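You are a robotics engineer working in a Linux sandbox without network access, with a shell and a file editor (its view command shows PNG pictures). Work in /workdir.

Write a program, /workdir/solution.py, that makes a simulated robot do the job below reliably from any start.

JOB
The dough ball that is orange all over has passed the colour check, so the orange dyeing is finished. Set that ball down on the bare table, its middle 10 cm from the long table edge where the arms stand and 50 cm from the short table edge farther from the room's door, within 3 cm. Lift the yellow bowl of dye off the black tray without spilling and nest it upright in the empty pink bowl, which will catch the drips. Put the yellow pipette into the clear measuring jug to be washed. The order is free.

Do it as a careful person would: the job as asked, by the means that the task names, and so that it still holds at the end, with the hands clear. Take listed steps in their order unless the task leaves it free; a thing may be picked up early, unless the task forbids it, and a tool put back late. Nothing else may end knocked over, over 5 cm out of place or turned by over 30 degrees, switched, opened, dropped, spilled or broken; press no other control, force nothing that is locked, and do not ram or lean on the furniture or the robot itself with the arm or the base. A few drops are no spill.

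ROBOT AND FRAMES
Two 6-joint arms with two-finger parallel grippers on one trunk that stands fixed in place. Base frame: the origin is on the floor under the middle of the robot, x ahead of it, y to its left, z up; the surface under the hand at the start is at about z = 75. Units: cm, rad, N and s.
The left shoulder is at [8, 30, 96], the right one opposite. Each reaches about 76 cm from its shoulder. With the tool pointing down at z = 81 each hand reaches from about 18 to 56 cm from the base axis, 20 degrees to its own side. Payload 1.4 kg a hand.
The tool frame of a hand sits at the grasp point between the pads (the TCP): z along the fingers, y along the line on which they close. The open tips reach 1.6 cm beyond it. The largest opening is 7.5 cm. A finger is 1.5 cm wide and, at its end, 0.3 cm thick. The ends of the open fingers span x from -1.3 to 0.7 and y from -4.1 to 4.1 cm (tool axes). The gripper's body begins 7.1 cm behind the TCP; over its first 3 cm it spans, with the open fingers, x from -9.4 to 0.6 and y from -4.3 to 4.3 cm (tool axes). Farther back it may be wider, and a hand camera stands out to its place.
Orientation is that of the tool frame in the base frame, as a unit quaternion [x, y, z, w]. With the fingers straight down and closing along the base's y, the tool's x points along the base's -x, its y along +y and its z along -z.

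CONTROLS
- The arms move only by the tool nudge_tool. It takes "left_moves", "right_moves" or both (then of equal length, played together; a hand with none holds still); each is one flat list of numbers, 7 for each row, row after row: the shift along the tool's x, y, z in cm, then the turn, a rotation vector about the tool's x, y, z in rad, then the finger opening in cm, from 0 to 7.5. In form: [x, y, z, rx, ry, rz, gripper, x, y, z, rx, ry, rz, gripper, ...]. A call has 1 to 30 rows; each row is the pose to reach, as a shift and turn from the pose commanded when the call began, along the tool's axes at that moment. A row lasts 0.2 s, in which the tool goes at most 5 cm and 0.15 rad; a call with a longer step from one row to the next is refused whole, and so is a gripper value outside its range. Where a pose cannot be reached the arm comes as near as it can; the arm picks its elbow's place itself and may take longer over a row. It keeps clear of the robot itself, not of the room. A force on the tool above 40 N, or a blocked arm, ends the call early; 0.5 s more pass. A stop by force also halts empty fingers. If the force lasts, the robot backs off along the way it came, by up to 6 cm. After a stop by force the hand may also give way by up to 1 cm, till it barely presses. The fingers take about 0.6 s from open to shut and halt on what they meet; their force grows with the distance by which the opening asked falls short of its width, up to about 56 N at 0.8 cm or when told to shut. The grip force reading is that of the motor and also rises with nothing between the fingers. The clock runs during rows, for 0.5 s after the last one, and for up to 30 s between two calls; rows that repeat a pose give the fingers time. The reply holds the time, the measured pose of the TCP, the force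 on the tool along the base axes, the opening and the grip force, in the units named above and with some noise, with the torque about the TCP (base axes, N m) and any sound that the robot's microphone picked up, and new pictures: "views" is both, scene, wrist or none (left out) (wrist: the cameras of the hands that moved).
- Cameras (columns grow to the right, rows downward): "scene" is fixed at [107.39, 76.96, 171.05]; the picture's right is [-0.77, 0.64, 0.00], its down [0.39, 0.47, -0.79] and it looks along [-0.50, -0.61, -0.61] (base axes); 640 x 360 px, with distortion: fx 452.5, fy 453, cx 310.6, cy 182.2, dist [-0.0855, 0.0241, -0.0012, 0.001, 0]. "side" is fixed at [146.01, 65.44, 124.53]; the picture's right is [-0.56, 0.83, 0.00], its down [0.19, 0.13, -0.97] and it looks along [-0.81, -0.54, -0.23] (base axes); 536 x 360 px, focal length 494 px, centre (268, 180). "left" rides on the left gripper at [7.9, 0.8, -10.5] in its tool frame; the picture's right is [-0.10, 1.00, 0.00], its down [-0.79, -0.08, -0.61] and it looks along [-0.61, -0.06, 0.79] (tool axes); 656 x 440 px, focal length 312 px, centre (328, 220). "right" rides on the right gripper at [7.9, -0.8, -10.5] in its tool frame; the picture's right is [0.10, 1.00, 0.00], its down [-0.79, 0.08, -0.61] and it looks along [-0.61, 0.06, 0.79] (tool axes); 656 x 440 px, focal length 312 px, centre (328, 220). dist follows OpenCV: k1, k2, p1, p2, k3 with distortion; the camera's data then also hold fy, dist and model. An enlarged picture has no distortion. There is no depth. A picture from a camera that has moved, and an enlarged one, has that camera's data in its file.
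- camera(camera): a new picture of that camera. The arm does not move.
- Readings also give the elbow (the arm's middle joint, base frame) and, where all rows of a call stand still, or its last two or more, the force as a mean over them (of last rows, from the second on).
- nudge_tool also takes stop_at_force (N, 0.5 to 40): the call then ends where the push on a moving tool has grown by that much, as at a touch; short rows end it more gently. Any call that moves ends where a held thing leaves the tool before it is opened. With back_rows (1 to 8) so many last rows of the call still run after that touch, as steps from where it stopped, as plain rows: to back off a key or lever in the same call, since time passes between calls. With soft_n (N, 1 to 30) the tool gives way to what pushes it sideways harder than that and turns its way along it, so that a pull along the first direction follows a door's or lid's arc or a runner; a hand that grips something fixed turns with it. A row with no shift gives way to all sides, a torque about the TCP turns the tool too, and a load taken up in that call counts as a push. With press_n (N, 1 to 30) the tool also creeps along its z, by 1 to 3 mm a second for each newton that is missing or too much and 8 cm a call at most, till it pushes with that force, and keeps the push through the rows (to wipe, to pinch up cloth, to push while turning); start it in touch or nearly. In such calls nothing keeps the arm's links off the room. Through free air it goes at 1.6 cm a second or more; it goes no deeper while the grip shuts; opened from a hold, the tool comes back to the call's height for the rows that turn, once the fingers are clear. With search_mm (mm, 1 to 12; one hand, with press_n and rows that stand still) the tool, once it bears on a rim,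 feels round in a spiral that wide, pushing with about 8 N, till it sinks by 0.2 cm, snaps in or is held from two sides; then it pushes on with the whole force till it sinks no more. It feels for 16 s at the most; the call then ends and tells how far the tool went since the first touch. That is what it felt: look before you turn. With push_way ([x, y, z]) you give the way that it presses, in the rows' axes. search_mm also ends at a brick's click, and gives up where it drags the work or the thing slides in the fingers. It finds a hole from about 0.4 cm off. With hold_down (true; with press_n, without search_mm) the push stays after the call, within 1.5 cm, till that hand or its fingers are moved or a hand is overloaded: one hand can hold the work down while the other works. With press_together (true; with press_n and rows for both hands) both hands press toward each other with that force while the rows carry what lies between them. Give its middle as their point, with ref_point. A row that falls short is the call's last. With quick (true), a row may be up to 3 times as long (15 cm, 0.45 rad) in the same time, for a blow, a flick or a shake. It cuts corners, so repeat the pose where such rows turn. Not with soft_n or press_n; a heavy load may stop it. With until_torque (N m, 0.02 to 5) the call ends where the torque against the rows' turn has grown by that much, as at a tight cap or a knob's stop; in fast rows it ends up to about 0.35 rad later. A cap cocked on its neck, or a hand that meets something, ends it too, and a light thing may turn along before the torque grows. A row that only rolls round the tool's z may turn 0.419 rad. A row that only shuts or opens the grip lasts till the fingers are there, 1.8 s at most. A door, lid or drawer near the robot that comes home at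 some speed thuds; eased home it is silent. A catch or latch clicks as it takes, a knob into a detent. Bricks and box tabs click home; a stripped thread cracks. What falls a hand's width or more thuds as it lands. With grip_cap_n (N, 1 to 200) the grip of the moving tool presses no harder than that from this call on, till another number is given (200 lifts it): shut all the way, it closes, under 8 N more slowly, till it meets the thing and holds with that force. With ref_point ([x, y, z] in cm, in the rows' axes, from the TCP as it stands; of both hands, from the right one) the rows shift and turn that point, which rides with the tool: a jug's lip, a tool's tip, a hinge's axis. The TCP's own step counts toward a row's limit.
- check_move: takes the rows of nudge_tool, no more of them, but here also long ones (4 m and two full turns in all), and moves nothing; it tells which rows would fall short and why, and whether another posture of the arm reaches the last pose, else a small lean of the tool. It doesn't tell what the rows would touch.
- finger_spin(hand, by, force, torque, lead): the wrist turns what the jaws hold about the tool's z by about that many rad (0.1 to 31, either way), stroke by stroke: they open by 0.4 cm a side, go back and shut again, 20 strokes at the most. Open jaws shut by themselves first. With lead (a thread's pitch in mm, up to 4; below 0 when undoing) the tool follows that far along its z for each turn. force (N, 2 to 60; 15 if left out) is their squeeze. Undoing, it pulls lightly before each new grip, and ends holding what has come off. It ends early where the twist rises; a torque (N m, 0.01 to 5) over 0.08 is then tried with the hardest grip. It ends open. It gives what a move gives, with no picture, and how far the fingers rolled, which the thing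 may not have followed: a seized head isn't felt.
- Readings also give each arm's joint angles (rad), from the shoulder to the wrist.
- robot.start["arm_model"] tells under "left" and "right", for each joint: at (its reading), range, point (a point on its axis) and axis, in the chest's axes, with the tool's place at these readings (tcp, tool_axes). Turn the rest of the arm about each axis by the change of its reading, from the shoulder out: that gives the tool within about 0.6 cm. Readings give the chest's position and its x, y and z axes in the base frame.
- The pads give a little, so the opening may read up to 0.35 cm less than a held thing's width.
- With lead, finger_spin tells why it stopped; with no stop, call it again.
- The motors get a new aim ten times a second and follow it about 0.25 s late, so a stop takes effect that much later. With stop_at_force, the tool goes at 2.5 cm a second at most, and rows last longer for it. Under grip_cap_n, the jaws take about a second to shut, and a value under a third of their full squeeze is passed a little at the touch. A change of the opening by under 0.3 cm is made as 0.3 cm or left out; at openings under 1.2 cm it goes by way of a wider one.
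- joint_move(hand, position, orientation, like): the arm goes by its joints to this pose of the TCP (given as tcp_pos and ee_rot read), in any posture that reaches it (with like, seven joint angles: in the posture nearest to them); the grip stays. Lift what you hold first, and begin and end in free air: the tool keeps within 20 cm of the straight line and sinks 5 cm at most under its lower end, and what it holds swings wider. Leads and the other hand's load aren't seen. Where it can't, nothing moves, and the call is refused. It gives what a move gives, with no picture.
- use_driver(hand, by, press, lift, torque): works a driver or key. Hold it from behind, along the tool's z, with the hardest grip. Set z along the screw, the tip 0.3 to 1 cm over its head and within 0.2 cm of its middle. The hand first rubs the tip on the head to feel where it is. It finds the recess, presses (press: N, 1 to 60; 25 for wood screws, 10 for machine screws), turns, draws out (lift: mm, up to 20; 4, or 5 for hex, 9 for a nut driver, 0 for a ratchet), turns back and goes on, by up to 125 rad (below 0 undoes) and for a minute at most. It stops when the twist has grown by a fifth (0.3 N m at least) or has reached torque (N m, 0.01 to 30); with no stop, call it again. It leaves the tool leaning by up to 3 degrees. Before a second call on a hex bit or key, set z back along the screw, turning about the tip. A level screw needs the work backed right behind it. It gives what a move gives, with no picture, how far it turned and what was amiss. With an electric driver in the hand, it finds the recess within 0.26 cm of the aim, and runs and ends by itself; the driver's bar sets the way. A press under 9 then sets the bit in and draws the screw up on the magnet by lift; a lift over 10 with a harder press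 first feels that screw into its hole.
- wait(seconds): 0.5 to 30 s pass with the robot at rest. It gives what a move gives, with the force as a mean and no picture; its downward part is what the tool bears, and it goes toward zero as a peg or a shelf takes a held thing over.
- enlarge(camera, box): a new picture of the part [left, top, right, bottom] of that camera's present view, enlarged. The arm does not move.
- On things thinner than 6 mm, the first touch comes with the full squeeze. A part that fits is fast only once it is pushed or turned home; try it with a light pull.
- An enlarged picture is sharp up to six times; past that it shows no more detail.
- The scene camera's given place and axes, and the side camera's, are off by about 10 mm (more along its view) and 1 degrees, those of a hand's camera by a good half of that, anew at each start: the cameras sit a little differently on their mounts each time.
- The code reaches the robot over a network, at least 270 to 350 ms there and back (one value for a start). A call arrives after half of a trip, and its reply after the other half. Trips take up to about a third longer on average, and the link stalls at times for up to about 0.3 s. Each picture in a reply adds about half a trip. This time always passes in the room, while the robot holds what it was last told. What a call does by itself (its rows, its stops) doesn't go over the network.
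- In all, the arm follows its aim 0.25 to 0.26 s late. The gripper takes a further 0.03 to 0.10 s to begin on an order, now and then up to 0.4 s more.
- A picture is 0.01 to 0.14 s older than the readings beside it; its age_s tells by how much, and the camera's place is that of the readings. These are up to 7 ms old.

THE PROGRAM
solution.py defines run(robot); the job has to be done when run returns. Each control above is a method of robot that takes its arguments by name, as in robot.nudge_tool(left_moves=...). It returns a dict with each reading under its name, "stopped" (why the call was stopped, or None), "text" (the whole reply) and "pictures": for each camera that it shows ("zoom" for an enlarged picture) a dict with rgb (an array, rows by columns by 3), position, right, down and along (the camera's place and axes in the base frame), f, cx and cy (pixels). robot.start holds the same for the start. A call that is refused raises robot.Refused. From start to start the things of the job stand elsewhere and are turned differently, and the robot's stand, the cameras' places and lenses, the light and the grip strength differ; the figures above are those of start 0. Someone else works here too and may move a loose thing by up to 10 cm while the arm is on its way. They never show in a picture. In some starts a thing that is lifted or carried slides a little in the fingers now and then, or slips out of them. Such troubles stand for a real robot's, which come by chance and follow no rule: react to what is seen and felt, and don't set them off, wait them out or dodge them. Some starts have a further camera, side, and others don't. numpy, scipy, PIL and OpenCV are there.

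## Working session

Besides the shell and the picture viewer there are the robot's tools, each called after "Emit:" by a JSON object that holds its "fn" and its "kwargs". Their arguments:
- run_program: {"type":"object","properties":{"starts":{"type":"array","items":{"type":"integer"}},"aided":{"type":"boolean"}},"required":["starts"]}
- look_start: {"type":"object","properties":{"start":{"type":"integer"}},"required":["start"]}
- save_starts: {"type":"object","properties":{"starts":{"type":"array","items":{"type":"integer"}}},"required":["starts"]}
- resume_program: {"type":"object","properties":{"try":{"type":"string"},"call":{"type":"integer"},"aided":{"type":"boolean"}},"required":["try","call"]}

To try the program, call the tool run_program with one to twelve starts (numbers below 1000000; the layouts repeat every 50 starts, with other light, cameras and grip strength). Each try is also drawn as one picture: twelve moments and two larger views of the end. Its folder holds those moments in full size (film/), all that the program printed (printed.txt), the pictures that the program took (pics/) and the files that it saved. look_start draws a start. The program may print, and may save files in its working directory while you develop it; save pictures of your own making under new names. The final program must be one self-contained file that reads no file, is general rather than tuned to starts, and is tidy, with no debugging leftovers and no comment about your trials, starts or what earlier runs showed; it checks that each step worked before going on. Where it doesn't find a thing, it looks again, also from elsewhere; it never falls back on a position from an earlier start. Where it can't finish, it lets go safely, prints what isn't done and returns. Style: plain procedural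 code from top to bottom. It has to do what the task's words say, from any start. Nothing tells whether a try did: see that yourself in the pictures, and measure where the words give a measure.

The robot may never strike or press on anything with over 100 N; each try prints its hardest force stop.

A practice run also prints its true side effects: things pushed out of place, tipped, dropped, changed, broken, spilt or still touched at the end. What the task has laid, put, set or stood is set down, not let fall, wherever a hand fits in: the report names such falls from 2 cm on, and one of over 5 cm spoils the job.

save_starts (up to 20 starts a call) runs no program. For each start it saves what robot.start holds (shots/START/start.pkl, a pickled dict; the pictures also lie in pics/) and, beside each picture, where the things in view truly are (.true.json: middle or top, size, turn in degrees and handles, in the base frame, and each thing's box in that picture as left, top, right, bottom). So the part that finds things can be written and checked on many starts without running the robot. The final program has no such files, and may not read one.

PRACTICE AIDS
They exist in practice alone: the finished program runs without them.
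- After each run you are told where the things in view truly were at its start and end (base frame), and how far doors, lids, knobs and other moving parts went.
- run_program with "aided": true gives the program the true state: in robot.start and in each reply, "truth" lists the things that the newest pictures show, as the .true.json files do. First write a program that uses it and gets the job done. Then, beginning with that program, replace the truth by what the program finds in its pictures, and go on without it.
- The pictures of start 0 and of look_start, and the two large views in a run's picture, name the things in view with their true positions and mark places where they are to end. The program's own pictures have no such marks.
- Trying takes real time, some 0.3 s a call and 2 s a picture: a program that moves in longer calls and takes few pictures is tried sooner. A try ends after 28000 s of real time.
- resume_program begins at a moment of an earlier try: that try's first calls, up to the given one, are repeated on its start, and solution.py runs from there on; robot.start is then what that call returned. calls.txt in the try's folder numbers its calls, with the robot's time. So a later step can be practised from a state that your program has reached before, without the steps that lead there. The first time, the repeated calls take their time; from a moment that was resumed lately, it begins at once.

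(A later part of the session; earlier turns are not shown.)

Emit:
{"fn": "run_program", "kwargs": {"starts": [300,303,306,309,312,315,318,321,327,330,333,336]}}

```text
start 300: the program ran to its end; ended at 448 s after 147 calls; force stops 0; side effects: none; picture: runs/057_start300/film.png
truly, at the start (base frame, cm): all-orange dough ball middle [63.0, 20.0, 77.7], turned 90.0 degrees; craft table middle [102.0, 20.0, 37.5], turned 90.0 degrees; plastic bowl middle [66.0, 9.0, 78.0], turned 90.0 degrees; plastic bowl middle [46.2, 30.7, 77.7], turned 88.0 degrees; yellow pipette middle [45.0, 7.3, 75.5], turned -90.0 degrees; measuring jug middle [65.5, -20.0, 82.2], turned 0.0 degrees; scrap of dried leaf middle [50.8, 18.2, 75.2], turned 90.0 degrees; dark dried chickpea middle [51.3, 9.8, 75.3], turned 90.0 degrees; dark dried chickpea middle [50.1, 7.9, 75.4], turned 90.0 degrees; steel mixing bowl middle [57.0, -54.0, 80.2], turned 90.0 degrees; yellow pipette bulb middle [45.4, 1.9, 75.7], slid to -0.0 (shut 0.0, open 0.6); orange-dotted dough ball middle [70.5, 22.0, 77.4], turned 90.0 degrees; dark dried chickpea middle [59.4, -4.1, 75.4], turned 90.0 degrees; lid middle [47.5, 67.0, 86.1], turned 98.0 degrees; orange-flecked dough ball middle [72.5, 13.2, 77.4], turned 90.0 degrees; dye bottle middle [47.5, 67.0, 80.8], turned 98.0 degrees
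truly, at the end (base frame, cm): all-orange dough ball middle [50.5, -22.1, 77.4], turned 45.0 degrees; craft table middle [102.0, 20.0, 37.5], turned 90.0 degrees; plastic bowl middle [46.0, 30.6, 79.3], turned 89.0 degrees; plastic bowl middle [46.0, 30.6, 77.7], turned 89.0 degrees; yellow pipette middle [65.4, -19.6, 81.9], turned -171.0 degrees; measuring jug middle [65.5, -20.0, 82.2], turned 0.0 degrees; lid middle [47.5, 67.0, 86.1], turned 98.0 degrees; steel mixing bowl middle [57.0, -54.0, 80.2], turned 90.0 degrees; dye bottle middle [47.5, 67.0, 80.8], turned 98.0 degrees; scrap of dried leaf middle [50.8, 18.2, 75.2], turned 90.0 degrees; lid middle [48.7, 73.8, 86.1], turned 80.0 degrees; dye bottle middle [48.7, 73.8, 80.8], turned 80.0 degrees; dark dried chickpea middle [50.1, 7.9, 75.4], turned 90.0 degrees
truly, parts that move: yellow pipette bulb slides from 0 (shut) to 6 (open) mm: -0 at the start, -0 to -0 on the way, -0 at the end; kitchen scale tare button slides from 0 (shut) to 2 (open) mm: -0 at the start, -0 to -0 on the way, -0 at the end
All three steps are done.

start 303: the program ran to its end; ended at 421 s after 146 calls; force stops 0; side effects: something was spilt; picture: runs/057_start303/film.png
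truly, at the start (base frame, cm): all-orange dough ball middle [63.0, 20.0, 77.7], turned 90.0 degrees; craft table middle [102.0, 20.0, 37.5], turned 90.0 degrees; plastic bowl middle [66.0, 9.0, 78.0], turned 90.0 degrees; plastic bowl middle [46.1, 34.8, 77.7], turned 89.0 degrees; yellow pipette middle [42.1, -6.1, 75.5], turned 84.0 degrees; measuring jug middle [65.5, -20.0, 82.2], turned 0.0 degrees; scrap of dried leaf middle [50.8, 18.2, 75.2], turned 90.0 degrees; dark dried chickpea middle [51.3, 9.8, 75.3], turned 90.0 degrees; dark dried chickpea middle [50.1, 7.9, 75.4], turned 90.0 degrees; steel mixing bowl middle [57.0, -54.0, 80.2], turned 90.0 degrees; yellow pipette bulb middle [42.3, -0.7, 75.7], slid to -0.0 (shut 0.0, open 0.6); orange-dotted dough ball middle [70.5, 22.0, 77.4], turned 90.0 degrees; dark dried chickpea middle [59.4, -4.1, 75.4], turned 90.0 degrees; lid middle [47.5, 67.0, 86.1], turned 98.0 degrees; orange-flecked dough ball middle [72.5, 13.2, 77.4], turned 90.0 degrees; dye bottle middle [47.5, 67.0, 80.8], turned 98.0 degrees
truly, at the end (base frame, cm): all-orange dough ball middle [50.6, -22.2, 77.4], turned 60.0 degrees; craft table middle [102.0, 20.0, 37.5], turned 90.0 degrees; plastic bowl middle [46.3, 34.7, 79.3], turned 86.0 degrees; plastic bowl middle [46.3, 34.7, 77.7], turned 86.0 degrees; yellow pipette middle [65.7, -19.9, 82.0], turned -170.0 degrees; measuring jug middle [65.5, -20.0, 82.2], turned 0.0 degrees; lid middle [47.5, 67.0, 86.1], turned 98.0 degrees; steel mixing bowl middle [57.0, -54.0, 80.2], turned 90.0 degrees; scrap of dried leaf middle [50.8, 18.2, 75.2], turned 90.0 degrees; dye bottle middle [47.5, 67.0, 80.8], turned 98.0 degrees; lid middle [48.7, 73.8, 86.1], turned 80.0 degrees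; dark dried chickpea middle [50.1, 7.9, 75.4], turned 90.0 degrees; dye bottle middle [48.7, 73.8, 80.8], turned 80.0 degrees
truly, parts that move: yellow pipette bulb slides from 0 (shut) to 6 (open) mm: -0 at the start, -0 to -0 on the way, -0 at the end; kitchen scale tare button slides from 0 (shut) to 2 (open) mm: -0 at the start, -0 to -0 on the way, -0 at the end
All three steps are done.

start 306: the program ran to its end; ended at 485 s after 168 calls; force stops 0; side effects: none; picture: runs/057_start306/film.png
truly, at the start (base frame, cm): all-orange dough ball middle [68.0, 20.0, 77.7], turned 90.0 degrees; craft table middle [107.0, 20.0, 37.5], turned 90.0 degrees; plastic bowl middle [71.0, 9.0, 78.0], turned 90.0 degrees; plastic bowl middle [50.8, 32.9, 77.7], turned 112.0 degrees; yellow pipette middle [50.3, 3.6, 75.5], turned 88.0 degrees; measuring jug middle [70.5, -20.0, 82.2], turned 0.0 degrees; scrap of dried leaf middle [55.8, 18.2, 75.2], turned 90.0 degrees; yellow pipette bulb middle [50.1, 9.0, 75.7], slid to -0.0 (shut 0.0, open 0.6); dark dried chickpea middle [55.1, 7.9, 75.4], turned 90.0 degrees; steel mixing bowl middle [62.0, -54.0, 80.2], turned 90.0 degrees; dark dried chickpea middle [64.4, -4.1, 75.4], turned 90.0 degrees; orange-dotted dough ball middle [75.5, 22.0, 77.4], turned 90.0 degrees; lid middle [52.5, 67.0, 86.1], turned 98.0 degrees; dye bottle middle [52.5, 67.0, 80.8], turned 98.0 degrees; orange-flecked dough ball middle [77.5, 13.2, 77.4], turned 90.0 degrees; split dough ball middle [82.1, 28.1, 77.4], turned 90.0 degrees
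truly, at the end (base frame, cm): all-orange dough ball middle [55.2, -21.9, 77.4], turned 74.0 degrees; craft table middle [107.0, 20.0, 37.5], turned 90.0 degrees; plastic bowl middle [50.9, 32.6, 79.3], turned 92.0 degrees; plastic bowl middle [50.9, 32.6, 77.7], turned 112.0 degrees; yellow pipette middle [72.1, -19.3, 82.5], turned -171.0 degrees; measuring jug middle [70.5, -20.0, 82.2], turned 0.0 degrees; lid middle [52.5, 67.0, 86.1], turned 98.0 degrees; steel mixing bowl middle [62.0, -54.0, 80.2], turned 90.0 degrees; dye bottle middle [52.5, 67.0, 80.8], turned 98.0 degrees; scrap of dried leaf middle [55.8, 18.2, 75.2], turned 90.0 degrees; lid middle [53.7, 73.8, 86.1], turned 80.0 degrees
truly, parts that move: yellow pipette bulb slides from 0 (shut) to 6 (open) mm: -0 at the start, -0 to -0 on the way, -0 at the end; kitchen scale tare button slides from 0 (shut) to 2 (open) mm: -0 at the start, -0 to -0 on the way, -0 at the end
All three steps are done.

start 309: the program ran to its end; ended at 397 s after 137 calls; force stops 0; side effects: none; picture: runs/057_start309/film.png
truly, at the start (base frame, cm): all-orange dough ball middle [63.0, 20.0, 77.7], turned 90.0 degrees; craft table middle [102.0, 20.0, 37.5], turned 90.0 degrees; plastic bowl middle [66.0, 9.0, 78.0], turned 90.0 degrees; plastic bowl middle [45.3, 35.2, 77.7], turned -166.0 degrees; yellow pipette middle [46.7, -9.3, 75.5], turned -68.0 degrees; measuring jug middle [65.5, -20.0, 82.2], turned 0.0 degrees; scrap of dried leaf middle [50.8, 18.2, 75.2], turned 90.0 degrees; yellow pipette bulb middle [49.1, -14.2, 75.7], slid to -0.0 (shut 0.0, open 0.6); dark dried chickpea middle [51.3, 9.8, 75.3], turned 90.0 degrees; dark dried chickpea middle [50.1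, 7.9, 75.4], turned 90.0 degrees; steel mixing bowl middle [57.0, -54.0, 80.2], turned 90.0 degrees; orange-dotted dough ball middle [70.5, 22.0, 77.4], turned 90.0 degrees; dark dried chickpea middle [59.4, -4.1, 75.4], turned 90.0 degrees; lid middle [47.5, 67.0, 86.1], turned 98.0 degrees; dye bottle middle [47.5, 67.0, 80.8], turned 98.0 degrees; orange-flecked dough ball middle [72.5, 13.2, 77.4], turned 90.0 degrees
truly, at the end (base frame, cm): all-orange dough ball middle [50.8, -22.2, 77.4], turned 74.0 degrees; craft table middle [102.0, 20.0, 37.5], turned 90.0 degrees; plastic bowl middle [45.1, 35.1, 79.4], turned 93.0 degrees; plastic bowl middle [45.1, 35.1, 77.7], turned -166.0 degrees; yellow pipette middle [66.1, -19.3, 82.2], turned -173.0 degrees; measuring jug middle [65.5, -20.0, 82.2], turned 0.0 degrees; lid middle [47.5, 67.0, 86.1], turned 98.0 degrees; steel mixing bowl middle [57.0, -54.0, 80.2], turned 90.0 degrees; scrap of dried leaf middle [50.8, 18.2, 75.2], turned 90.0 degrees; dye bottle middle [47.5, 67.0, 80.8], turned 98.0 degrees; lid middle [48.7, 73.8, 86.1], turned 80.0 degrees; dark dried chickpea middle [50.1, 7.9, 75.4], turned 90.0 degrees; dye bottle middle [48.7, 73.8, 80.8], turned 80.0 degrees
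truly, parts that move: yellow pipette bulb slides from 0 (shut) to 6 (open) mm: -0 at the start, -0 to -0 on the way, -0 at the end; kitchen scale tare button slides from 0 (shut) to 2 (open) mm: -0 at the start, -0 to -0 on the way, -0 at the end; red-stained pipette bulb slides from 0 (shut) to 6 (open) mm: -0 at the start, -0 to -0 on the way, -0 at the end
All three steps are done.

start 312: the program ran to its end; ended at 440 s after 152 calls; force stops 0; side effects: none; picture: runs/057_start312/film.png
truly, at the start (base frame, cm): all-orange dough ball middle [63.0, 25.0, 77.7], turned 90.0 degrees; craft table middle [102.0, 25.0, 37.5], turned 90.0 degrees; plastic bowl middle [66.0, 14.0, 78.0], turned 90.0 degrees; plastic bowl middle [45.4, 37.2, 77.7], turned 14.0 degrees; yellow pipette middle [46.8, 4.9, 75.5], turned 141.0 degrees; measuring jug middle [65.5, -15.0, 82.2], turned 0.0 degrees; scrap of dried leaf middle [50.8, 23.2, 75.2], turned 90.0 degrees; dark dried chickpea middle [50.1, 12.9, 75.4], turned 90.0 degrees; yellow pipette bulb middle [42.3, 7.9, 75.7], slid to -0.0 (shut 0.0, open 0.6); steel mixing bowl middle [57.0, -49.0, 80.2], turned 90.0 degrees; orange-dotted dough ball middle [70.5, 27.0, 77.4], turned 90.0 degrees; orange-flecked dough ball middle [72.5, 18.2, 77.4], turned 90.0 degrees; dark dried chickpea middle [59.4, 0.9, 75.4], turned 90.0 degrees; kitchen scale middle [77.0, -29.5, 75.9], turned 94.0 degrees; split dough ball middle [77.1, 33.1, 77.4], turned 90.0 degrees; blue-patched dough ball middle [77.2, 19.9, 77.5], turned 90.0 degrees
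truly, at the end (base frame, cm): all-orange dough ball middle [50.7, -16.6, 77.4], turned 75.0 degrees; craft table middle [102.0, 25.0, 37.5], turned 90.0 degrees; plastic bowl middle [45.3, 37.0, 79.3], turned 95.0 degrees; plastic bowl middle [45.3, 37.0, 77.7], turned 15.0 degrees; yellow pipette middle [66.2, -14.3, 82.2], turned -165.0 degrees; measuring jug middle [65.5, -15.0, 82.2], turned 0.0 degrees; steel mixing bowl middle [57.0, -49.0, 80.2], turned 90.0 degrees; scrap of dried leaf middle [50.8, 23.2, 75.2], turned 90.0 degrees; lid middle [47.5, 72.0, 86.1], turned 98.0 degrees; dark dried chickpea middle [50.1, 12.9, 75.4], turned 90.0 degrees; dye bottle middle [47.5, 72.0, 80.8], turned 98.0 degrees
truly, parts that move: yellow pipette bulb slides from 0 (shut) to 6 (open) mm: -0 at the start, -0 to -0 on the way, -0 at the end; kitchen scale tare button slides from 0 (shut) to 2 (open) mm: -0 at the start, -0 to -0 on the way, -0 at the end
All three steps are done.

start 315: the program ran to its end; ended at 393 s after 133 calls; force stops 0; side effects: none; picture: runs/057_start315/film.png
truly, at the start (base frame, cm): all-orange dough ball middle [63.0, 25.0, 77.7], turned 90.0 degrees; craft table middle [102.0, 25.0, 37.5], turned 90.0 degrees; plastic bowl middle [66.0, 14.0, 78.0], turned 90.0 degrees; plastic bowl middle [44.6, 35.3, 77.7], turned 179.0 degrees; yellow pipette middle [42.1, 13.8, 75.5], turned 107.0 degrees; measuring jug middle [65.5, -15.0, 82.2], turned 0.0 degrees; yellow pipette bulb middle [40.2, 18.9, 75.7], slid to -0.0 (shut 0.0, open 0.6); scrap of dried leaf middle [50.8, 23.2, 75.2], turned 90.0 degrees; dark dried chickpea middle [51.3, 14.8, 75.3], turned 90.0 degrees; dark dried chickpea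 middle [50.1, 12.9, 75.4], turned 90.0 degrees; steel mixing bowl middle [57.0, -49.0, 80.2], turned 90.0 degrees; orange-dotted dough ball middle [70.5, 27.0, 77.4], turned 90.0 degrees; orange-flecked dough ball middle [72.5, 18.2, 77.4], turned 90.0 degrees; dark dried chickpea middle [59.4, 0.9, 75.4], turned 90.0 degrees; split dough ball middle [77.1, 33.1, 77.4], turned 90.0 degrees; kitchen scale middle [77.0, -29.5, 75.9], turned 94.0 degrees
truly, at the end (base frame, cm): all-orange dough ball middle [50.9, -17.1, 77.4], turned 60.0 degrees; craft table middle [102.0, 25.0, 37.5], turned 90.0 degrees; plastic bowl middle [44.3, 34.9, 79.3], turned 83.0 degrees; plastic bowl middle [44.3, 34.9, 77.7], turned -177.0 degrees; yellow pipette middle [65.8, -14.1, 82.1], turned -159.0 degrees; measuring jug middle [65.5, -15.0, 82.2], turned 0.0 degrees; steel mixing bowl middle [57.0, -49.0, 80.2], turned 90.0 degrees; scrap of dried leaf middle [50.8, 23.2, 75.2], turned 90.0 degrees; lid middle [47.5, 72.0, 86.1], turned 98.0 degrees; dark dried chickpea middle [50.1, 12.9, 75.4], turned 90.0 degrees; dye bottle middle [47.5, 72.0, 80.8], turned 98.0 degrees
truly, parts that move: yellow pipette bulb slides from 0 (shut) to 6 (open) mm: -0 at the start, -0 to -0 on the way, -0 at the end; kitchen scale tare button slides from 0 (shut) to 2 (open) mm: -0 at the start, -0 to -0 on the way, -0 at the end; red-stained pipette bulb slides from 0 (shut) to 6 (open) mm: -0 at the start, -0 to -0 on the way, -0 at the end
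All three steps are done.

start 318: the program ran to its end; ended at 460 s after 159 calls; force stops 0; side effects: none; picture: runs/057_start318/film.png
truly, at the start (base frame, cm): all-orange dough ball middle [68.0, 20.0, 77.7], turned 90.0 degrees; craft table middle [107.0, 20.0, 37.5], turned 90.0 degrees; plastic bowl middle [71.0, 9.0, 78.0], turned 90.0 degrees; plastic bowl middle [51.8, 26.4, 77.7], turned 83.0 degrees; yellow pipette middle [50.5, 10.7, 75.5], turned -77.0 degrees; measuring jug middle [70.5, -20.0, 82.2], turned 0.0 degrees; scrap of dried leaf middle [55.8, 18.2, 75.2], turned 90.0 degrees; dark dried chickpea middle [56.3, 9.8, 75.3], turned 90.0 degrees; dark dried chickpea middle [55.1, 7.9, 75.4], turned 90.0 degrees; yellow pipette bulb middle [52.1, 5.5, 75.7], slid to -0.0 (shut 0.0, open 0.6); steel mixing bowl middle [62.0, -54.0, 80.2], turned 90.0 degrees; dark dried chickpea middle [64.4, -4.1, 75.4], turned 90.0 degrees; orange-dotted dough ball middle [75.5, 22.0, 77.4], turned 90.0 degrees; lid middle [52.5, 67.0, 86.1], turned 98.0 degrees; dye bottle middle [52.5, 67.0, 80.8], turned 98.0 degrees; orange-flecked dough ball middle [77.5, 13.2, 77.4], turned 90.0 degrees
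truly, at the end (base frame, cm): all-orange dough ball middle [55.7, -21.7, 77.4], turned 59.0 degrees; craft table middle [107.0, 20.0, 37.5], turned 90.0 degrees; plastic bowl middle [51.3, 26.4, 79.3], turned 86.0 degrees; plastic bowl middle [51.3, 26.4, 77.7], turned 86.0 degrees; yellow pipette middle [72.6, -19.3, 82.6], turned -175.0 degrees; measuring jug middle [70.5, -20.0, 82.2], turned 0.0 degrees; lid middle [52.5, 67.0, 86.1], turned 98.0 degrees; steel mixing bowl middle [62.0, -54.0, 80.2], turned 90.0 degrees; dye bottle middle [52.5, 67.0, 80.8], turned 98.0 degrees; scrap of dried leaf middle [55.8, 18.2, 75.2], turned 90.0 degrees; lid middle [53.7, 73.8, 86.1], turned 80.0 degrees
truly, parts that move: yellow pipette bulb slides from 0 (shut) to 6 (open) mm: -0 at the start, -0 to -0 on the way, -0 at the end; kitchen scale tare button slides from 0 (shut) to 2 (open) mm: -0 at the start, -0 to -0 on the way, -0 at the end
All three steps are done.

start 321: the program ran to its end; ended at 443 s after 147 calls; force stops 0; side effects: none; picture: runs/057_start321/film.png
truly, at the start (base frame, cm): all-orange dough ball middle [63.0, 25.0, 77.7], turned 90.0 degrees; craft table middle [102.0, 25.0, 37.5], turned 90.0 degrees; plastic bowl middle [66.0, 14.0, 78.0], turned 90.0 degrees; plastic bowl middle [46.0, 41.0, 77.7], turned 107.0 degrees; yellow pipette middle [45.9, 1.5, 75.5], turned 178.0 degrees; measuring jug middle [65.5, -15.0, 82.2], turned 0.0 degrees; scrap of dried leaf middle [50.8, 23.2, 75.2], turned 90.0 degrees; dark dried chickpea middle [51.3, 14.8, 75.3], turned 90.0 degrees; dark dried chickpea middle [50.1, 12.9, 75.4], turned 90.0 degrees; steel mixing bowl middle [57.0, -49.0, 80.2], turned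 90.0 degrees; orange-dotted dough ball middle [70.5, 27.0, 77.4], turned 90.0 degrees; orange-flecked dough ball middle [72.5, 18.2, 77.4], turned 90.0 degrees; dark dried chickpea middle [59.4, 0.9, 75.4], turned 90.0 degrees; kitchen scale middle [77.0, -29.5, 75.9], turned 94.0 degrees; split dough ball middle [77.1, 33.1, 77.4], turned 90.0 degrees; blue-patched dough ball middle [77.2, 19.9, 77.5], turned 90.0 degrees
truly, at the end (base frame, cm): all-orange dough ball middle [50.6, -17.1, 77.4], turned 59.0 degrees; craft table middle [102.0, 25.0, 37.5], turned 90.0 degrees; plastic bowl middle [45.9, 40.9, 79.3], turned 86.0 degrees; plastic bowl middle [45.9, 40.9, 77.7], turned 106.0 degrees; yellow pipette middle [65.5, -14.0, 81.9], turned -162.0 degrees; measuring jug middle [65.5, -15.0, 82.2], turned 0.0 degrees; steel mixing bowl middle [57.0, -49.0, 80.2], turned 90.0 degrees; scrap of dried leaf middle [50.8, 23.2, 75.2], turned 90.0 degrees; lid middle [47.5, 72.0, 86.1], turned 98.0 degrees; dark dried chickpea middle [51.3, 14.8, 75.3], turned 90.0 degrees; dark dried chickpea middle [50.1, 12.9, 75.4], turned 90.0 degrees; dye bottle middle [47.5, 72.0, 80.8], turned 98.0 degrees
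truly, parts that move: yellow pipette bulb slides from 0 (shut) to 6 (open) mm: -0 at the start, -0 to -0 on the way, -0 at the end; kitchen scale tare button slides from 0 (shut) to 2 (open) mm: -0 at the start, -0 to -0 on the way, -0 at the end
All three steps are done.

start 327: the program ran to its end; ended at 480 s after 170 calls; force stops 0; side effects: none; picture: runs/057_start327/film.png
truly, at the start (base frame, cm): all-orange dough ball middle [58.0, 15.0, 77.7], turned 90.0 degrees; craft table middle [97.0, 15.0, 37.5], turned 90.0 degrees; plastic bowl middle [61.0, 4.0, 78.0], turned 90.0 degrees; plastic bowl middle [40.1, 32.2, 77.7], turned -80.0 degrees; yellow pipette middle [45.3, -14.9, 75.5], turned 102.0 degrees; measuring jug middle [60.5, -25.0, 82.2], turned 0.0 degrees; scrap of dried leaf middle [45.8, 13.2, 75.2], turned 90.0 degrees; yellow pipette bulb middle [43.8, -9.7, 75.7], slid to -0.0 (shut 0.0, open 0.6); dark dried chickpea middle [54.4, -9.1, 75.4], turned 90.0 degrees; dark dried chickpea middle [46.3, 4.8, 75.3], turned 90.0 degrees; dark dried chickpea middle [45.1, 2.9, 75.4], turned 90.0 degrees; orange-dotted dough ball middle [65.5, 17.0, 77.4], turned 90.0 degrees; lid middle [42.5, 62.0, 86.1], turned 98.0 degrees; steel mixing bowl middle [52.0, -59.0, 80.2], turned 90.0 degrees; dye bottle middle [42.5, 62.0, 80.8], turned 98.0 degrees; split dough ball middle [72.1, 23.1, 77.4], turned 90.0 degrees
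truly, at the end (base frame, cm): all-orange dough ball middle [45.7, -26.9, 77.4], turned 57.0 degrees; craft table middle [97.0, 15.0, 37.5], turned 90.0 degrees; plastic bowl middle [39.6, 32.2, 79.3], turned 118.0 degrees; plastic bowl middle [39.6, 32.2, 77.7], turned -82.0 degrees; yellow pipette middle [60.5, -25.0, 81.8], turned -178.0 degrees; measuring jug middle [60.5, -25.0, 82.2], turned 0.0 degrees; lid middle [42.5, 62.0, 86.1], turned 98.0 degrees; dye bottle middle [42.5, 62.0, 80.8], turned 98.0 degrees; steel mixing bowl middle [52.0, -59.0, 80.2], turned 90.0 degrees; lid middle [43.7, 68.8, 86.1], turned 80.0 degrees; dye bottle middle [43.7, 68.8, 80.8], turned 80.0 degrees; scrap of dried leaf middle [45.8, 13.2, 75.2], turned 90.0 degrees; lid middle [42.5, 75.6, 86.1], turned 93.0 degrees; dye bottle middle [42.5, 75.6, 80.8], turned 93.0 degrees; plastic bowl middle [58.5, 65.0, 77.7], turned 90.0 degrees; dark dried chickpea middle [54.4, -9.1, 75.4], turned 90.0 degrees
truly, parts that move: yellow pipette bulb slides from 0 (shut) to 6 (open) mm: -0 at the start, -0 to -0 on the way, -0 at the end; red-stained pipette bulb slides from 0 (shut) to 6 (open) mm: -0 at the start, -0 to -0 on the way, -0 at the end; kitchen scale tare button slides from 0 (shut) to 2 (open) mm: -0 at the start, -0 to -0 on the way, -0 at the end
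All three steps are done.

start 330: the program ran to its end; ended at 412 s after 138 calls; force stops 0; side effects: none; picture: runs/057_start330/film.png
truly, at the start (base frame, cm): all-orange dough ball middle [68.0, 25.0, 77.7], turned 90.0 degrees; craft table middle [107.0, 25.0, 37.5], turned 90.0 degrees; plastic bowl middle [71.0, 14.0, 78.0], turned 90.0 degrees; plastic bowl middle [51.3, 43.0, 77.7], turned 170.0 degrees; yellow pipette middle [48.5, 13.6, 75.5], turned -121.0 degrees; measuring jug middle [70.5, -15.0, 82.2], turned 0.0 degrees; scrap of dried leaf middle [55.8, 23.2, 75.2], turned 90.0 degrees; yellow pipette bulb middle [46.0, 8.8, 75.7], slid to -0.0 (shut 0.0, open 0.6); steel mixing bowl middle [62.0, -49.0, 80.2], turned 90.0 degrees; orange-dotted dough ball middle [75.5, 27.0, 77.4], turned 90.0 degrees; dark dried chickpea middle [64.4, 0.9, 75.4], turned 90.0 degrees; orange-flecked dough ball middle [77.5, 18.2, 77.4], turned 90.0 degrees; split dough ball middle [82.1, 33.1, 77.4], turned 90.0 degrees; kitchen scale middle [82.0, -29.5, 75.9], turned 94.0 degrees; blue-patched dough ball middle [82.2, 19.9, 77.5], turned 90.0 degrees
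truly, at the end (base frame, cm): all-orange dough ball middle [55.9, -16.4, 77.4], turned 59.0 degrees; craft table middle [107.0, 25.0, 37.5], turned 90.0 degrees; plastic bowl middle [51.1, 43.0, 79.3], turned 89.0 degrees; plastic bowl middle [51.1, 43.0, 77.7], turned 169.0 degrees; yellow pipette middle [71.6, -13.7, 82.4], turned -150.0 degrees; measuring jug middle [70.5, -15.0, 82.2], turned 0.0 degrees; steel mixing bowl middle [62.0, -49.0, 80.2], turned 90.0 degrees; scrap of dried leaf middle [55.8, 23.2, 75.2], turned 90.0 degrees; lid middle [52.5, 72.0, 86.1], turned 98.0 degrees; dark dried chickpea middle [56.3, 14.8, 75.3], turned 90.0 degrees; dark dried chickpea middle [55.1, 12.9, 75.4], turned 90.0 degrees; dye bottle middle [52.5, 72.0, 80.8], turned 98.0 degrees
truly, parts that move: yellow pipette bulb slides from 0 (shut) to 6 (open) mm: -0 at the start, -0 to -0 on the way, -0 at the end; kitchen scale tare button slides from 0 (shut) to 2 (open) mm: -0 at the start, -0 to -0 on the way, -0 at the end; red-stained pipette bulb slides from 0 (shut) to 6 (open) mm: -0 at the start, -0 to -0 on the way, -0 at the end
All three steps are done.

start 333: the program ran to its end; ended at 480 s after 167 calls; force stops 0; side effects: none; picture: runs/057_start333/film.png
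truly, at the start (base frame, cm): all-orange dough ball middle [63.0, 20.0, 77.7], turned 90.0 degrees; craft table middle [102.0, 20.0, 37.5], turned 90.0 degrees; plastic bowl middle [66.0, 9.0, 78.0], turned 90.0 degrees; plastic bowl middle [45.7, 28.2, 77.7], turned -68.0 degrees; yellow pipette middle [46.0, -8.1, 75.5], turned 110.0 degrees; measuring jug middle [65.5, -20.0, 82.2], turned 0.0 degrees; scrap of dried leaf middle [50.8, 18.2, 75.2], turned 90.0 degrees; dark dried chickpea middle [51.3, 9.8, 75.3], turned 90.0 degrees; dark dried chickpea middle [50.1, 7.9, 75.4], turned 90.0 degrees; yellow pipette bulb middle [43.8, -3.1, 75.7], slid to -0.0 (shut 0.0, open 0.6); steel mixing bowl middle [57.0, -54.0, 80.2], turned 90.0 degrees; orange-dotted dough ball middle [70.5, 22.0, 77.4], turned 90.0 degrees; dark dried chickpea middle [59.4, -4.1, 75.4], turned 90.0 degrees; lid middle [47.5, 67.0, 86.1], turned 98.0 degrees; dye bottle middle [47.5, 67.0, 80.8], turned 98.0 degrees; orange-flecked dough ball middle [72.5, 13.2, 77.4], turned 90.0 degrees
truly, at the end (base frame, cm): all-orange dough ball middle [50.5, -21.9, 77.4], turned 60.0 degrees; craft table middle [102.0, 20.0, 37.5], turned 90.0 degrees; plastic bowl middle [45.4, 28.0, 79.3], turned 95.0 degrees; plastic bowl middle [45.4, 28.0, 77.7], turned -65.0 degrees; yellow pipette middle [66.4, -19.9, 82.3], turned -174.0 degrees; measuring jug middle [65.5, -20.0, 82.2], turned 0.0 degrees; lid middle [47.5, 67.0, 86.1], turned 98.0 degrees; steel mixing bowl middle [57.0, -54.0, 80.2], turned 90.0 degrees; scrap of dried leaf middle [50.8, 18.2, 75.2], turned 90.0 degrees; dye bottle middle [47.5, 67.0, 80.8], turned 98.0 degrees; lid middle [48.7, 73.8, 86.1], turned 80.0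 degrees; dark dried chickpea middle [50.1, 7.9, 75.4], turned 90.0 degrees; dye bottle middle [48.7, 73.8, 80.8], turned 80.0 degrees
truly, parts that move: yellow pipette bulb slides from 0 (shut) to 6 (open) mm: -0 at the start, -0 to -0 on the way, -0 at the end; kitchen scale tare button slides from 0 (shut) to 2 (open) mm: -0 at the start, -0 to -0 on the way, -0 at the end
All three steps are done.

start 336: the program ran to its end; ended at 363 s after 124 calls; force stops 0; side effects: none; picture: runs/057_start336/film.png
truly, at the start (base frame, cm): all-orange dough ball middle [58.0, 20.0, 77.7], turned 90.0 degrees; craft table middle [97.0, 20.0, 37.5], turned 90.0 degrees; plastic bowl middle [61.0, 9.0, 78.0], turned 90.0 degrees; plastic bowl middle [40.6, 33.0, 77.7], turned 76.0 degrees; yellow pipette middle [39.6, 8.9, 75.5], turned 109.0 degrees; measuring jug middle [60.5, -20.0, 82.2], turned 0.0 degrees; scrap of dried leaf middle [45.8, 18.2, 75.2], turned 90.0 degrees; yellow pipette bulb middle [37.5, 13.9, 75.7], slid to -0.0 (shut 0.0, open 0.6); dark dried chickpea middle [46.3, 9.8, 75.3], turned 90.0 degrees; dark dried chickpea middle [45.1, 7.9, 75.4], turned 90.0 degrees; steel mixing bowl middle [52.0, -54.0, 80.2], turned 90.0 degrees; orange-dotted dough ball middle [65.5, 22.0, 77.4], turned 90.0 degrees; dark dried chickpea middle [54.4, -4.1, 75.4], turned 90.0 degrees; split dough ball middle [72.1, 28.1, 77.4], turned 90.0 degrees; orange-flecked dough ball middle [67.5, 13.2, 77.4], turned 90.0 degrees; kitchen scale middle [72.0, -34.5, 75.9], turned 94.0 degrees
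truly, at the end (base frame, cm): all-orange dough ball middle [45.5, -21.3, 77.4], turned 61.0 degrees; craft table middle [97.0, 20.0, 37.5], turned 90.0 degrees; plastic bowl middle [39.8, 33.0, 79.3], turned 89.0 degrees; plastic bowl middle [39.8, 33.0, 77.7], turned 69.0 degrees; yellow pipette middle [60.7, -19.7, 82.0], turned -170.0 degrees; measuring jug middle [60.5, -20.0, 82.2], turned 0.0 degrees; steel mixing bowl middle [52.0, -54.0, 80.2], turned 90.0 degrees; lid middle [42.5, 67.0, 86.1], turned 98.0 degrees; scrap of dried leaf middle [45.8, 18.2, 75.2], turned 90.0 degrees; dye bottle middle [42.5, 67.0, 80.8], turned 98.0 degrees; lid middle [43.7, 73.8, 86.1], turned 80.0 degrees; dark dried chickpea middle [46.3, 9.8, 75.3], turned 90.0 degrees; dye bottle middle [43.7, 73.8, 80.8], turned 80.0 degrees; dark dried chickpea middle [45.1, 7.9, 75.4], turned 90.0 degrees; orange-dotted dough ball middle [65.5, 22.0, 77.4], turned 90.0 degrees; lid middle [42.5, 80.6, 86.1], turned 93.0 degrees
truly, parts that move: yellow pipette bulb slides from 0 (shut) to 6 (open) mm: -0 at the start, -0 to -0 on the way, -0 at the end; kitchen scale tare button slides from 0 (shut) to 2 (open) mm: -0 at the start, -0 to -0 on the way, -0 at the end
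All three steps are done.
```

View /workdir/runs/057_start303/film.png

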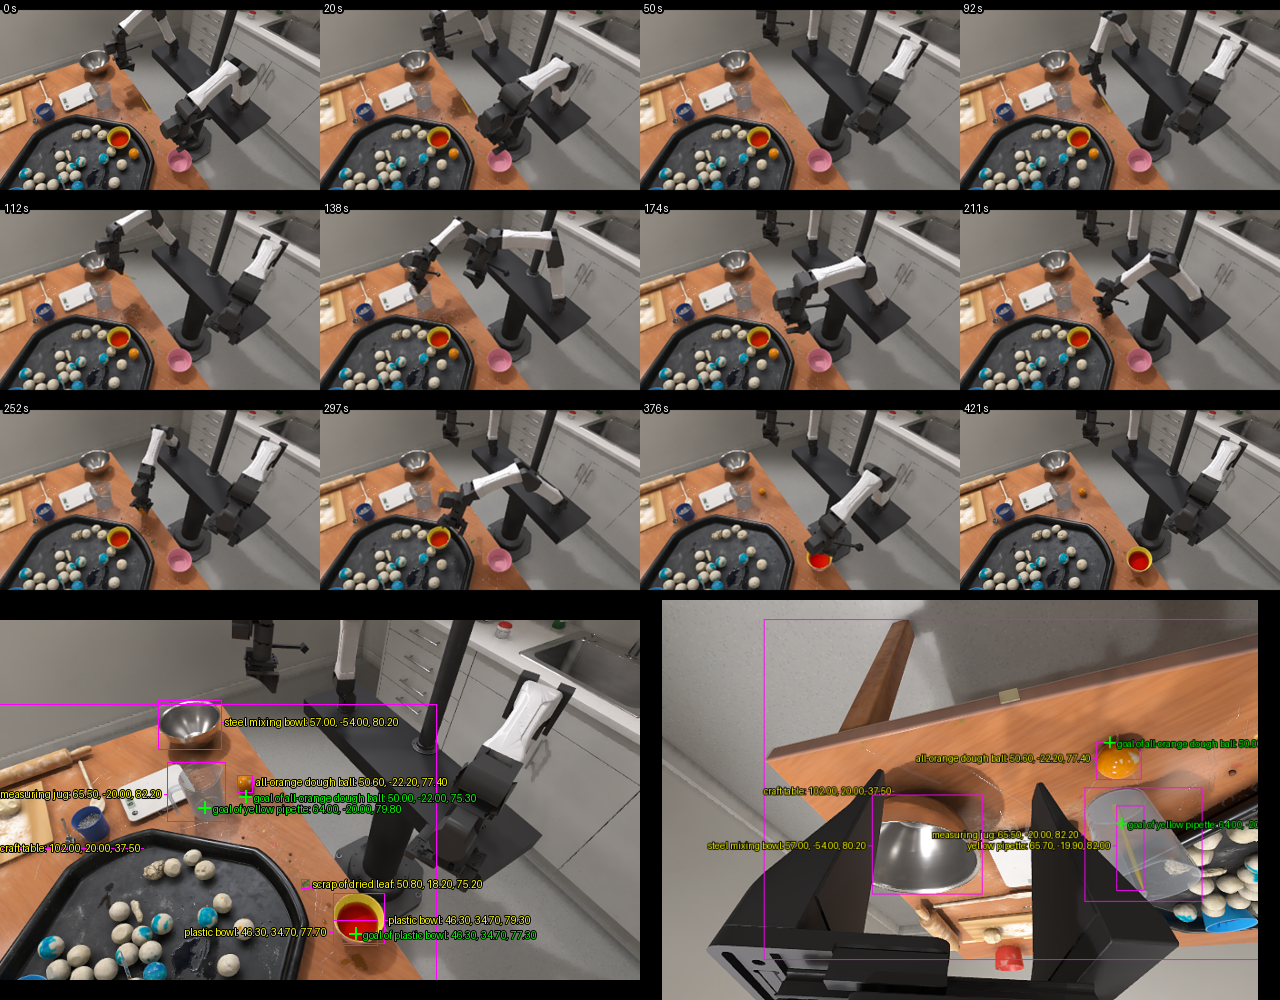

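```bash
cd /workdir && ls runs/057_start303 runs/057_start303/pics | head -80; tail -45 runs/057_start303/calls.txt | cut -c1-200; cat tools/seq.py; cat src/90_dev.py
```

```text
runs/057_start303:
calls.txt
film
film.png
pics
printed.txt
solution.py

runs/057_start303/pics:
000_left.json
000_left.png
000_right.json
000_right.png
000_scene.json
000_scene.png
000_side.json
000_side.png
005_left.json
005_left.png
008_left.json
008_left.png
010_left.json
010_left.png
013_left.json
013_left.png
017_right.json
017_right.png
019_right.json
019_right.png
022_right.json
022_right.png
024_right.json
024_right.png
027_right.json
027_right.png
029_right.json
029_right.png
034_right.json
034_right.png
038_right.json
038_right.png
041_right.json
041_right.png
052_right.json
052_right.png
059_left.json
059_left.png
067_left.json
067_left.png
072_right.json
072_right.png
076_left.json
076_left.png
078_left.json
078_left.png
080_left.json
080_left.png
100_right.json
100_right.png
103_right.json
103_right.png
105_right.json
105_right.png
120_right.json
120_right.png
124_left.json
124_left.png
126_left.json
126_left.png
129_left.json
129_left.png
131_left.json
131_left.png
143_left.json
143_left.png
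148_left.json
148_left.png
158_left.json
158_left.png
160_left.json
102 301.4 s camera
103 306.2 s nudge_tool
104 308.1 s nudge_tool
105 309.9 s nudge_tool
106 311.4 s nudge_tool
107 312.6 s nudge_tool
108 313.7 s nudge_tool
109 314.8 s nudge_tool
110 316.0 s nudge_tool
111 318.6 s nudge_tool
112 321.7 s nudge_tool
113 322.0 s camera
114 329.3 s nudge_tool
115 334.7 s nudge_tool
116 336.5 s nudge_tool
117 336.9 s camera
118 340.9 s nudge_tool
119 347.5 s nudge_tool
120 350.4 s nudge_tool
121 352.1 s nudge_tool
122 354.6 s nudge_tool
123 357.6 s nudge_tool
124 360.4 s nudge_tool
125 364.9 s nudge_tool
126 365.3 s camera
127 367.1 s nudge_tool
128 367.5 s camera
129 372.6 s nudge_tool
130 375.6 s nudge_tool
131 377.4 s nudge_tool
132 382.4 s nudge_tool
133 385.6 s nudge_tool
134 390.2 s nudge_tool
135 390.6 s camera
136 396.2 s nudge_tool
137 396.6 s camera
138 403.1 s nudge_tool
139 407.3 s nudge_tool
140 407.6 s camera
141 411.3 s nudge_tool
142 411.6 s camera
143 415.2 s nudge_tool
144 417.7 s nudge_tool
145 418.0 s camera
146 420.6 s nudge_tool
import sys
from PIL import Image, ImageDraw
import glob,pickle,re
run,key,lo,hi=sys.argv[1],sys.argv[2],int(sys.argv[3]),int(sys.argv[4])
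K=pickle.load(open('/workdir/runs/%s/log.pkl'%run,'rb'))
fs=sorted(glob.glob('/workdir/runs/%s/pics/*.png'%run),key=lambda f:int(re.findall(r'(\d+)_[a-z]+\.png',f)[0]))
fs=[f for f in fs if '/000_' not in f]
S=[(k['n'],k['chain'].split('>')[-1],f) for k,f in zip(K,fs) if lo<=k['n']<=hi and re.search(key,k['chain'])][:20]
im=Image.new('RGB',(5*340,((len(S)+4)//5)*200))
for i,(n,c,f) in enumerate(S):
    p=Image.open(f).convert('RGB').crop((118,70,538,317)).resize((340,200)); ImageDraw.Draw(p).text((4,4),str(n)+c,fill=(0,255,0))
    im.paste(p,((i%5)*340,(i//5)*200))
im.save('/workdir/out/seq.png')
# ---------------------------------------------------------------- development wrapper
import pickle, sys, time, traceback
SPY = None
class Spy:
    def __init__(s, robot):
        s.r = robot; s.start = robot.start; s.Refused = robot.Refused; s.n = 0; s.keep = []; s.log = open('log.txt', 'w'); s.t = {}; s.w = None
        pickle.dump(dict(robot.start), open('start.pkl', 'wb')); s.note(robot.start)
    def say(s, *a):
        s.log.write(' '.join(str(np.round(x, 2)) if isinstance(x, (np.ndarray, float)) else str(x) for x in a) + '\n'); s.log.flush()
    def note(s, r):
        for t in r.get('truth', []):
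            n = t['name']; c = np.array(t['centre'], float)
            if n == 'plastic bowl': n = 'yellow' if t['size'][0] > 11.75 else 'pink'
            if n not in ('yellow', 'pink', 'all-orange dough ball', 'yellow pipette', 'measuring jug') or c[1] > 55: continue
            if n not in s.t or np.linalg.norm(s.t[n] - c) > 0.25: s.say('      TRUE', n, c, t.get('yaw'), t.get('tilt') or ''); s.t[n] = c
    def __getattr__(s, name):
        def call(**kw):
            chain = '>'.join(f.name for f in traceback.extract_stack()[:-1] if f.filename.endswith('solution.py') and f.name not in ('run', 'send', 'follow', 'g', 'guarded', 'carry_out', '<listcomp>', 'look', 'spied_follow'))
            r = getattr(s.r, name)(**kw); s.n += 1
            hand = 'left' if 'left_moves' in kw or kw.get('camera') == 'left' else 'right'
            if name == 'nudge_tool':
                rows = np.reshape(kw[hand + '_moves'], (-1, 7)); P, R = read_pose(r, hand); q, D = joints_of(hand, P, R)
                extra = [l for l in r['text'].split('\n') if not l.startswith(('time', 'left_', 'right_', 'chest', 'left joints', 'right joints', 'stopped'))]
                s.say(s.n, r['time'], hand[0], chain, len(rows), P.round(1), 'D%.1f' % D, 't%.0f' % np.degrees(np.arccos(-R[2, 2])), 'r%.0f' % q[5], 'F', np.round(r[hand + '_force']).astype(int), 'gap', r[hand + '_finger_gap'], r[hand + '_grasp_force'], r['stopped'] or '', extra or '')
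            else: s.say(s.n, r.get('time'), name, kw.get('camera'), chain)
            s.note(r)
            if r.get('pictures'):
                arm = [a for a in s.w.arms if a.hand == hand][0]
                s.keep.append(dict({k: v for k, v in r.items() if k != 'pictures'}, n=s.n, chain=chain, play=arm.play.copy(), things={k: (v.middle, v.heading) for k, v in s.w.things.items()}, held=arm.held and vars(arm.held).copy(), pictures={c: {k: v for k, v in p.items() if k != 'rgb'} for c, p in r['pictures'].items()}))
            return r
        return call
_run, _follow = run, follow
def spied_follow(arm, poses, touching=False):
    _follow(arm, poses, touching); P, R = tool_pose(arm)
    if np.linalg.norm(P - poses[-1][0]) > 0.35 or touching: SPY.say('         miss', (P - poses[-1][0]).round(1), '%.1f' % angle_between(R, poses[-1][1]), 'sag', arm.sag[:3].round(1))
follow = spied_follow
_settle = settle
def settle(arm, tcp, frame, *a):
    _settle(arm, tcp, frame, *a); P, R = tool_pose(arm); SPY.say('         settled', (P - tcp).round(2), '%.1f' % angle_between(R, frame), 'at', P)
def _brief(p):
    if not isinstance(p, SimpleNamespace): return p if not isinstance(p, np.ndarray) else 'frame'
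    return ' '.join('%s=%s' % (k, v.hand if k == 'arm' else np.round(v, 2)) for k, v in vars(p).items() if k in ('arm', 'tcp', 'score', 'place', 'turn', 'middle', 'cover', 'fill') or k == 'heading' and v)
def _spy_on(name):
    f = globals()[name]
    def g(*a, **k):
        if name == 'survey': SPY.w = a[0]
        w = SPY.w; t = time.process_time(); before = dict(w.things); p = f(*a, **k)
        if name == 'survey':
            SPY.say('   SURVEY %.0fs' % (time.process_time() - t), w.table and w.target, *[x.error.round(1) for x in w.arms])
            pickle.dump(([(x.mount, x.error, x.balance, x.shift) for x in w.arms], w.table, w.clutter), open('survey.pkl', 'wb'))
        elif name == 'see': SPY.say('   SEE', a[2], p) if not p else None
        elif name == 'look_at_held_bowl': SPY.say('   HELD', a[0].held.middle, 'foot', tool_pose(a[0])[0] + tool_pose(a[0])[1] @ a[0].held.middle, 'tilt', np.degrees(tool_pose(a[0])[1] @ a[0].held.up)[:2], 'depth', pinch_depth(a[0]))
        else: SPY.say('   ' + name.upper(), _brief(p))
        if name == 'note_nested': SPY.say('      lean', np.degrees(w.things['yellow'].up[:2]), 'centre', w.things['yellow'].middle + 2.75 * w.things['yellow'].up, 'pink', w.things['pink'].middle)
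        if name in ('survey', 'see'):
            for n, v in w.things.items():
                if before.get(n) is not v: SPY.say('   SEEN' if name != 'see' or n == a[2] else '   MOVED', n, _brief(v))
        return p
    globals()[name] = g
for _n in ('plan_ball', 'plan_bowl', 'plan_washing', 'plan_relaying', 'plan_insertion', 'plan_nesting', 'survey', 'see', 'in_jug', 'look_at_held_bowl', 'pipette_done', 'ball_done', 'bowl_done', 'note_nested', 'plan_straightening'): _spy_on(_n)
STEPS = [(a, b, globals()[c.__name__]) for a, b, c in STEPS]
def _checkpoint(name):
    f = globals()[name]
    def g(w, *a):
        keep = w.robot
        w.robot = None
        for arm in w.arms: arm.robot = None
        start = {k: v for k, v in keep.start.items() if k != 'pictures'}
        start['pictures'] = {c: {k: v for k, v in p.items() if k != 'rgb'} for c, p in keep.start['pictures'].items()}
        pickle.dump((w, a, start, SPY.n), open('cp_%s_%d.pkl' % (name, SPY.n), 'wb'))
        w.robot = keep
        for arm in w.arms: arm.robot = keep
        return f(w, *a)
    globals()[name] = g
for _n in ('let_bowl_in', 'nest_bowl', 'handle_bowl', 'handle_ball', 'handle_pipette'): _checkpoint(_n)
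STEPS = [(a, globals()[b.__name__], c) for a, b, c in STEPS]
STATE = None
def run(robot):
    global SPY
    np.set_printoptions(suppress=True); SPY = Spy(robot)
    try:
        if not STATE: return _run(SPY)
        import base64, zlib
        now = robot.start.get('time') or robot.wait(seconds=0.5)['time'] - 0.8; key = min(STATE[1], key=lambda t: abs(t - now))
        w, a, SPY.start, SPY.n = pickle.loads(zlib.decompress(base64.b64decode(STATE[1][key]))); w.robot = SPY; SPY.w = w
        for arm in w.arms: arm.robot = SPY
        SPY.say('   PLAN_BOWL resumed')
        guarded(w, lambda w: globals()[STATE[0]](w, *a), None)
        if STATE[2]:
            for words, handle, done in STEPS: print(words, not carry_out(w, handle, done))
    finally: pickle.dump(SPY.keep, open('log.pkl', 'wb'))
```

```bash
cd /workdir && python3 - <<'E'
from PIL import Image, ImageDraw
import glob,re
fs=sorted(glob.glob('runs/057_start303/pics/*.png'),key=lambda f:int(re.findall(r'(\d+)_[a-z]+\.png',f)[0]))
fs=[f for f in fs if int(re.findall(r'(\d+)_[a-z]+\.png',f)[0])>=124]
print([f[-13:] for f in fs])
fs=fs[:12]
im=Image.new('RGB',(4*440,3*295))
for i,f in enumerate(fs):
    p=Image.open(f).convert('RGB').resize((440,295)); ImageDraw.Draw(p).text((4,4),f[-13:],fill=(0,255,0))
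    im.paste(p,((i%4)*440,(i//4)*295))
im.save('out/seq.png')
E
ls runs/057_start303/film; cat runs/057_start303/printed.txt
```

```text
['/124_left.png', '/126_left.png', '/129_left.png', '/131_left.png', '/143_left.png', '/148_left.png', '/158_left.png', '/160_left.png', '/168_left.png', '/171_left.png', '174_right.png', '176_right.png', '/180_left.png']
00_0s.png
01_20s.png
02_50s.png
03_92s.png
04_112s.png
05_138s.png
06_174s.png
07_211s.png
08_252s.png
09_297s.png
10_376s.png
11_421s.png
All three steps are done.
```

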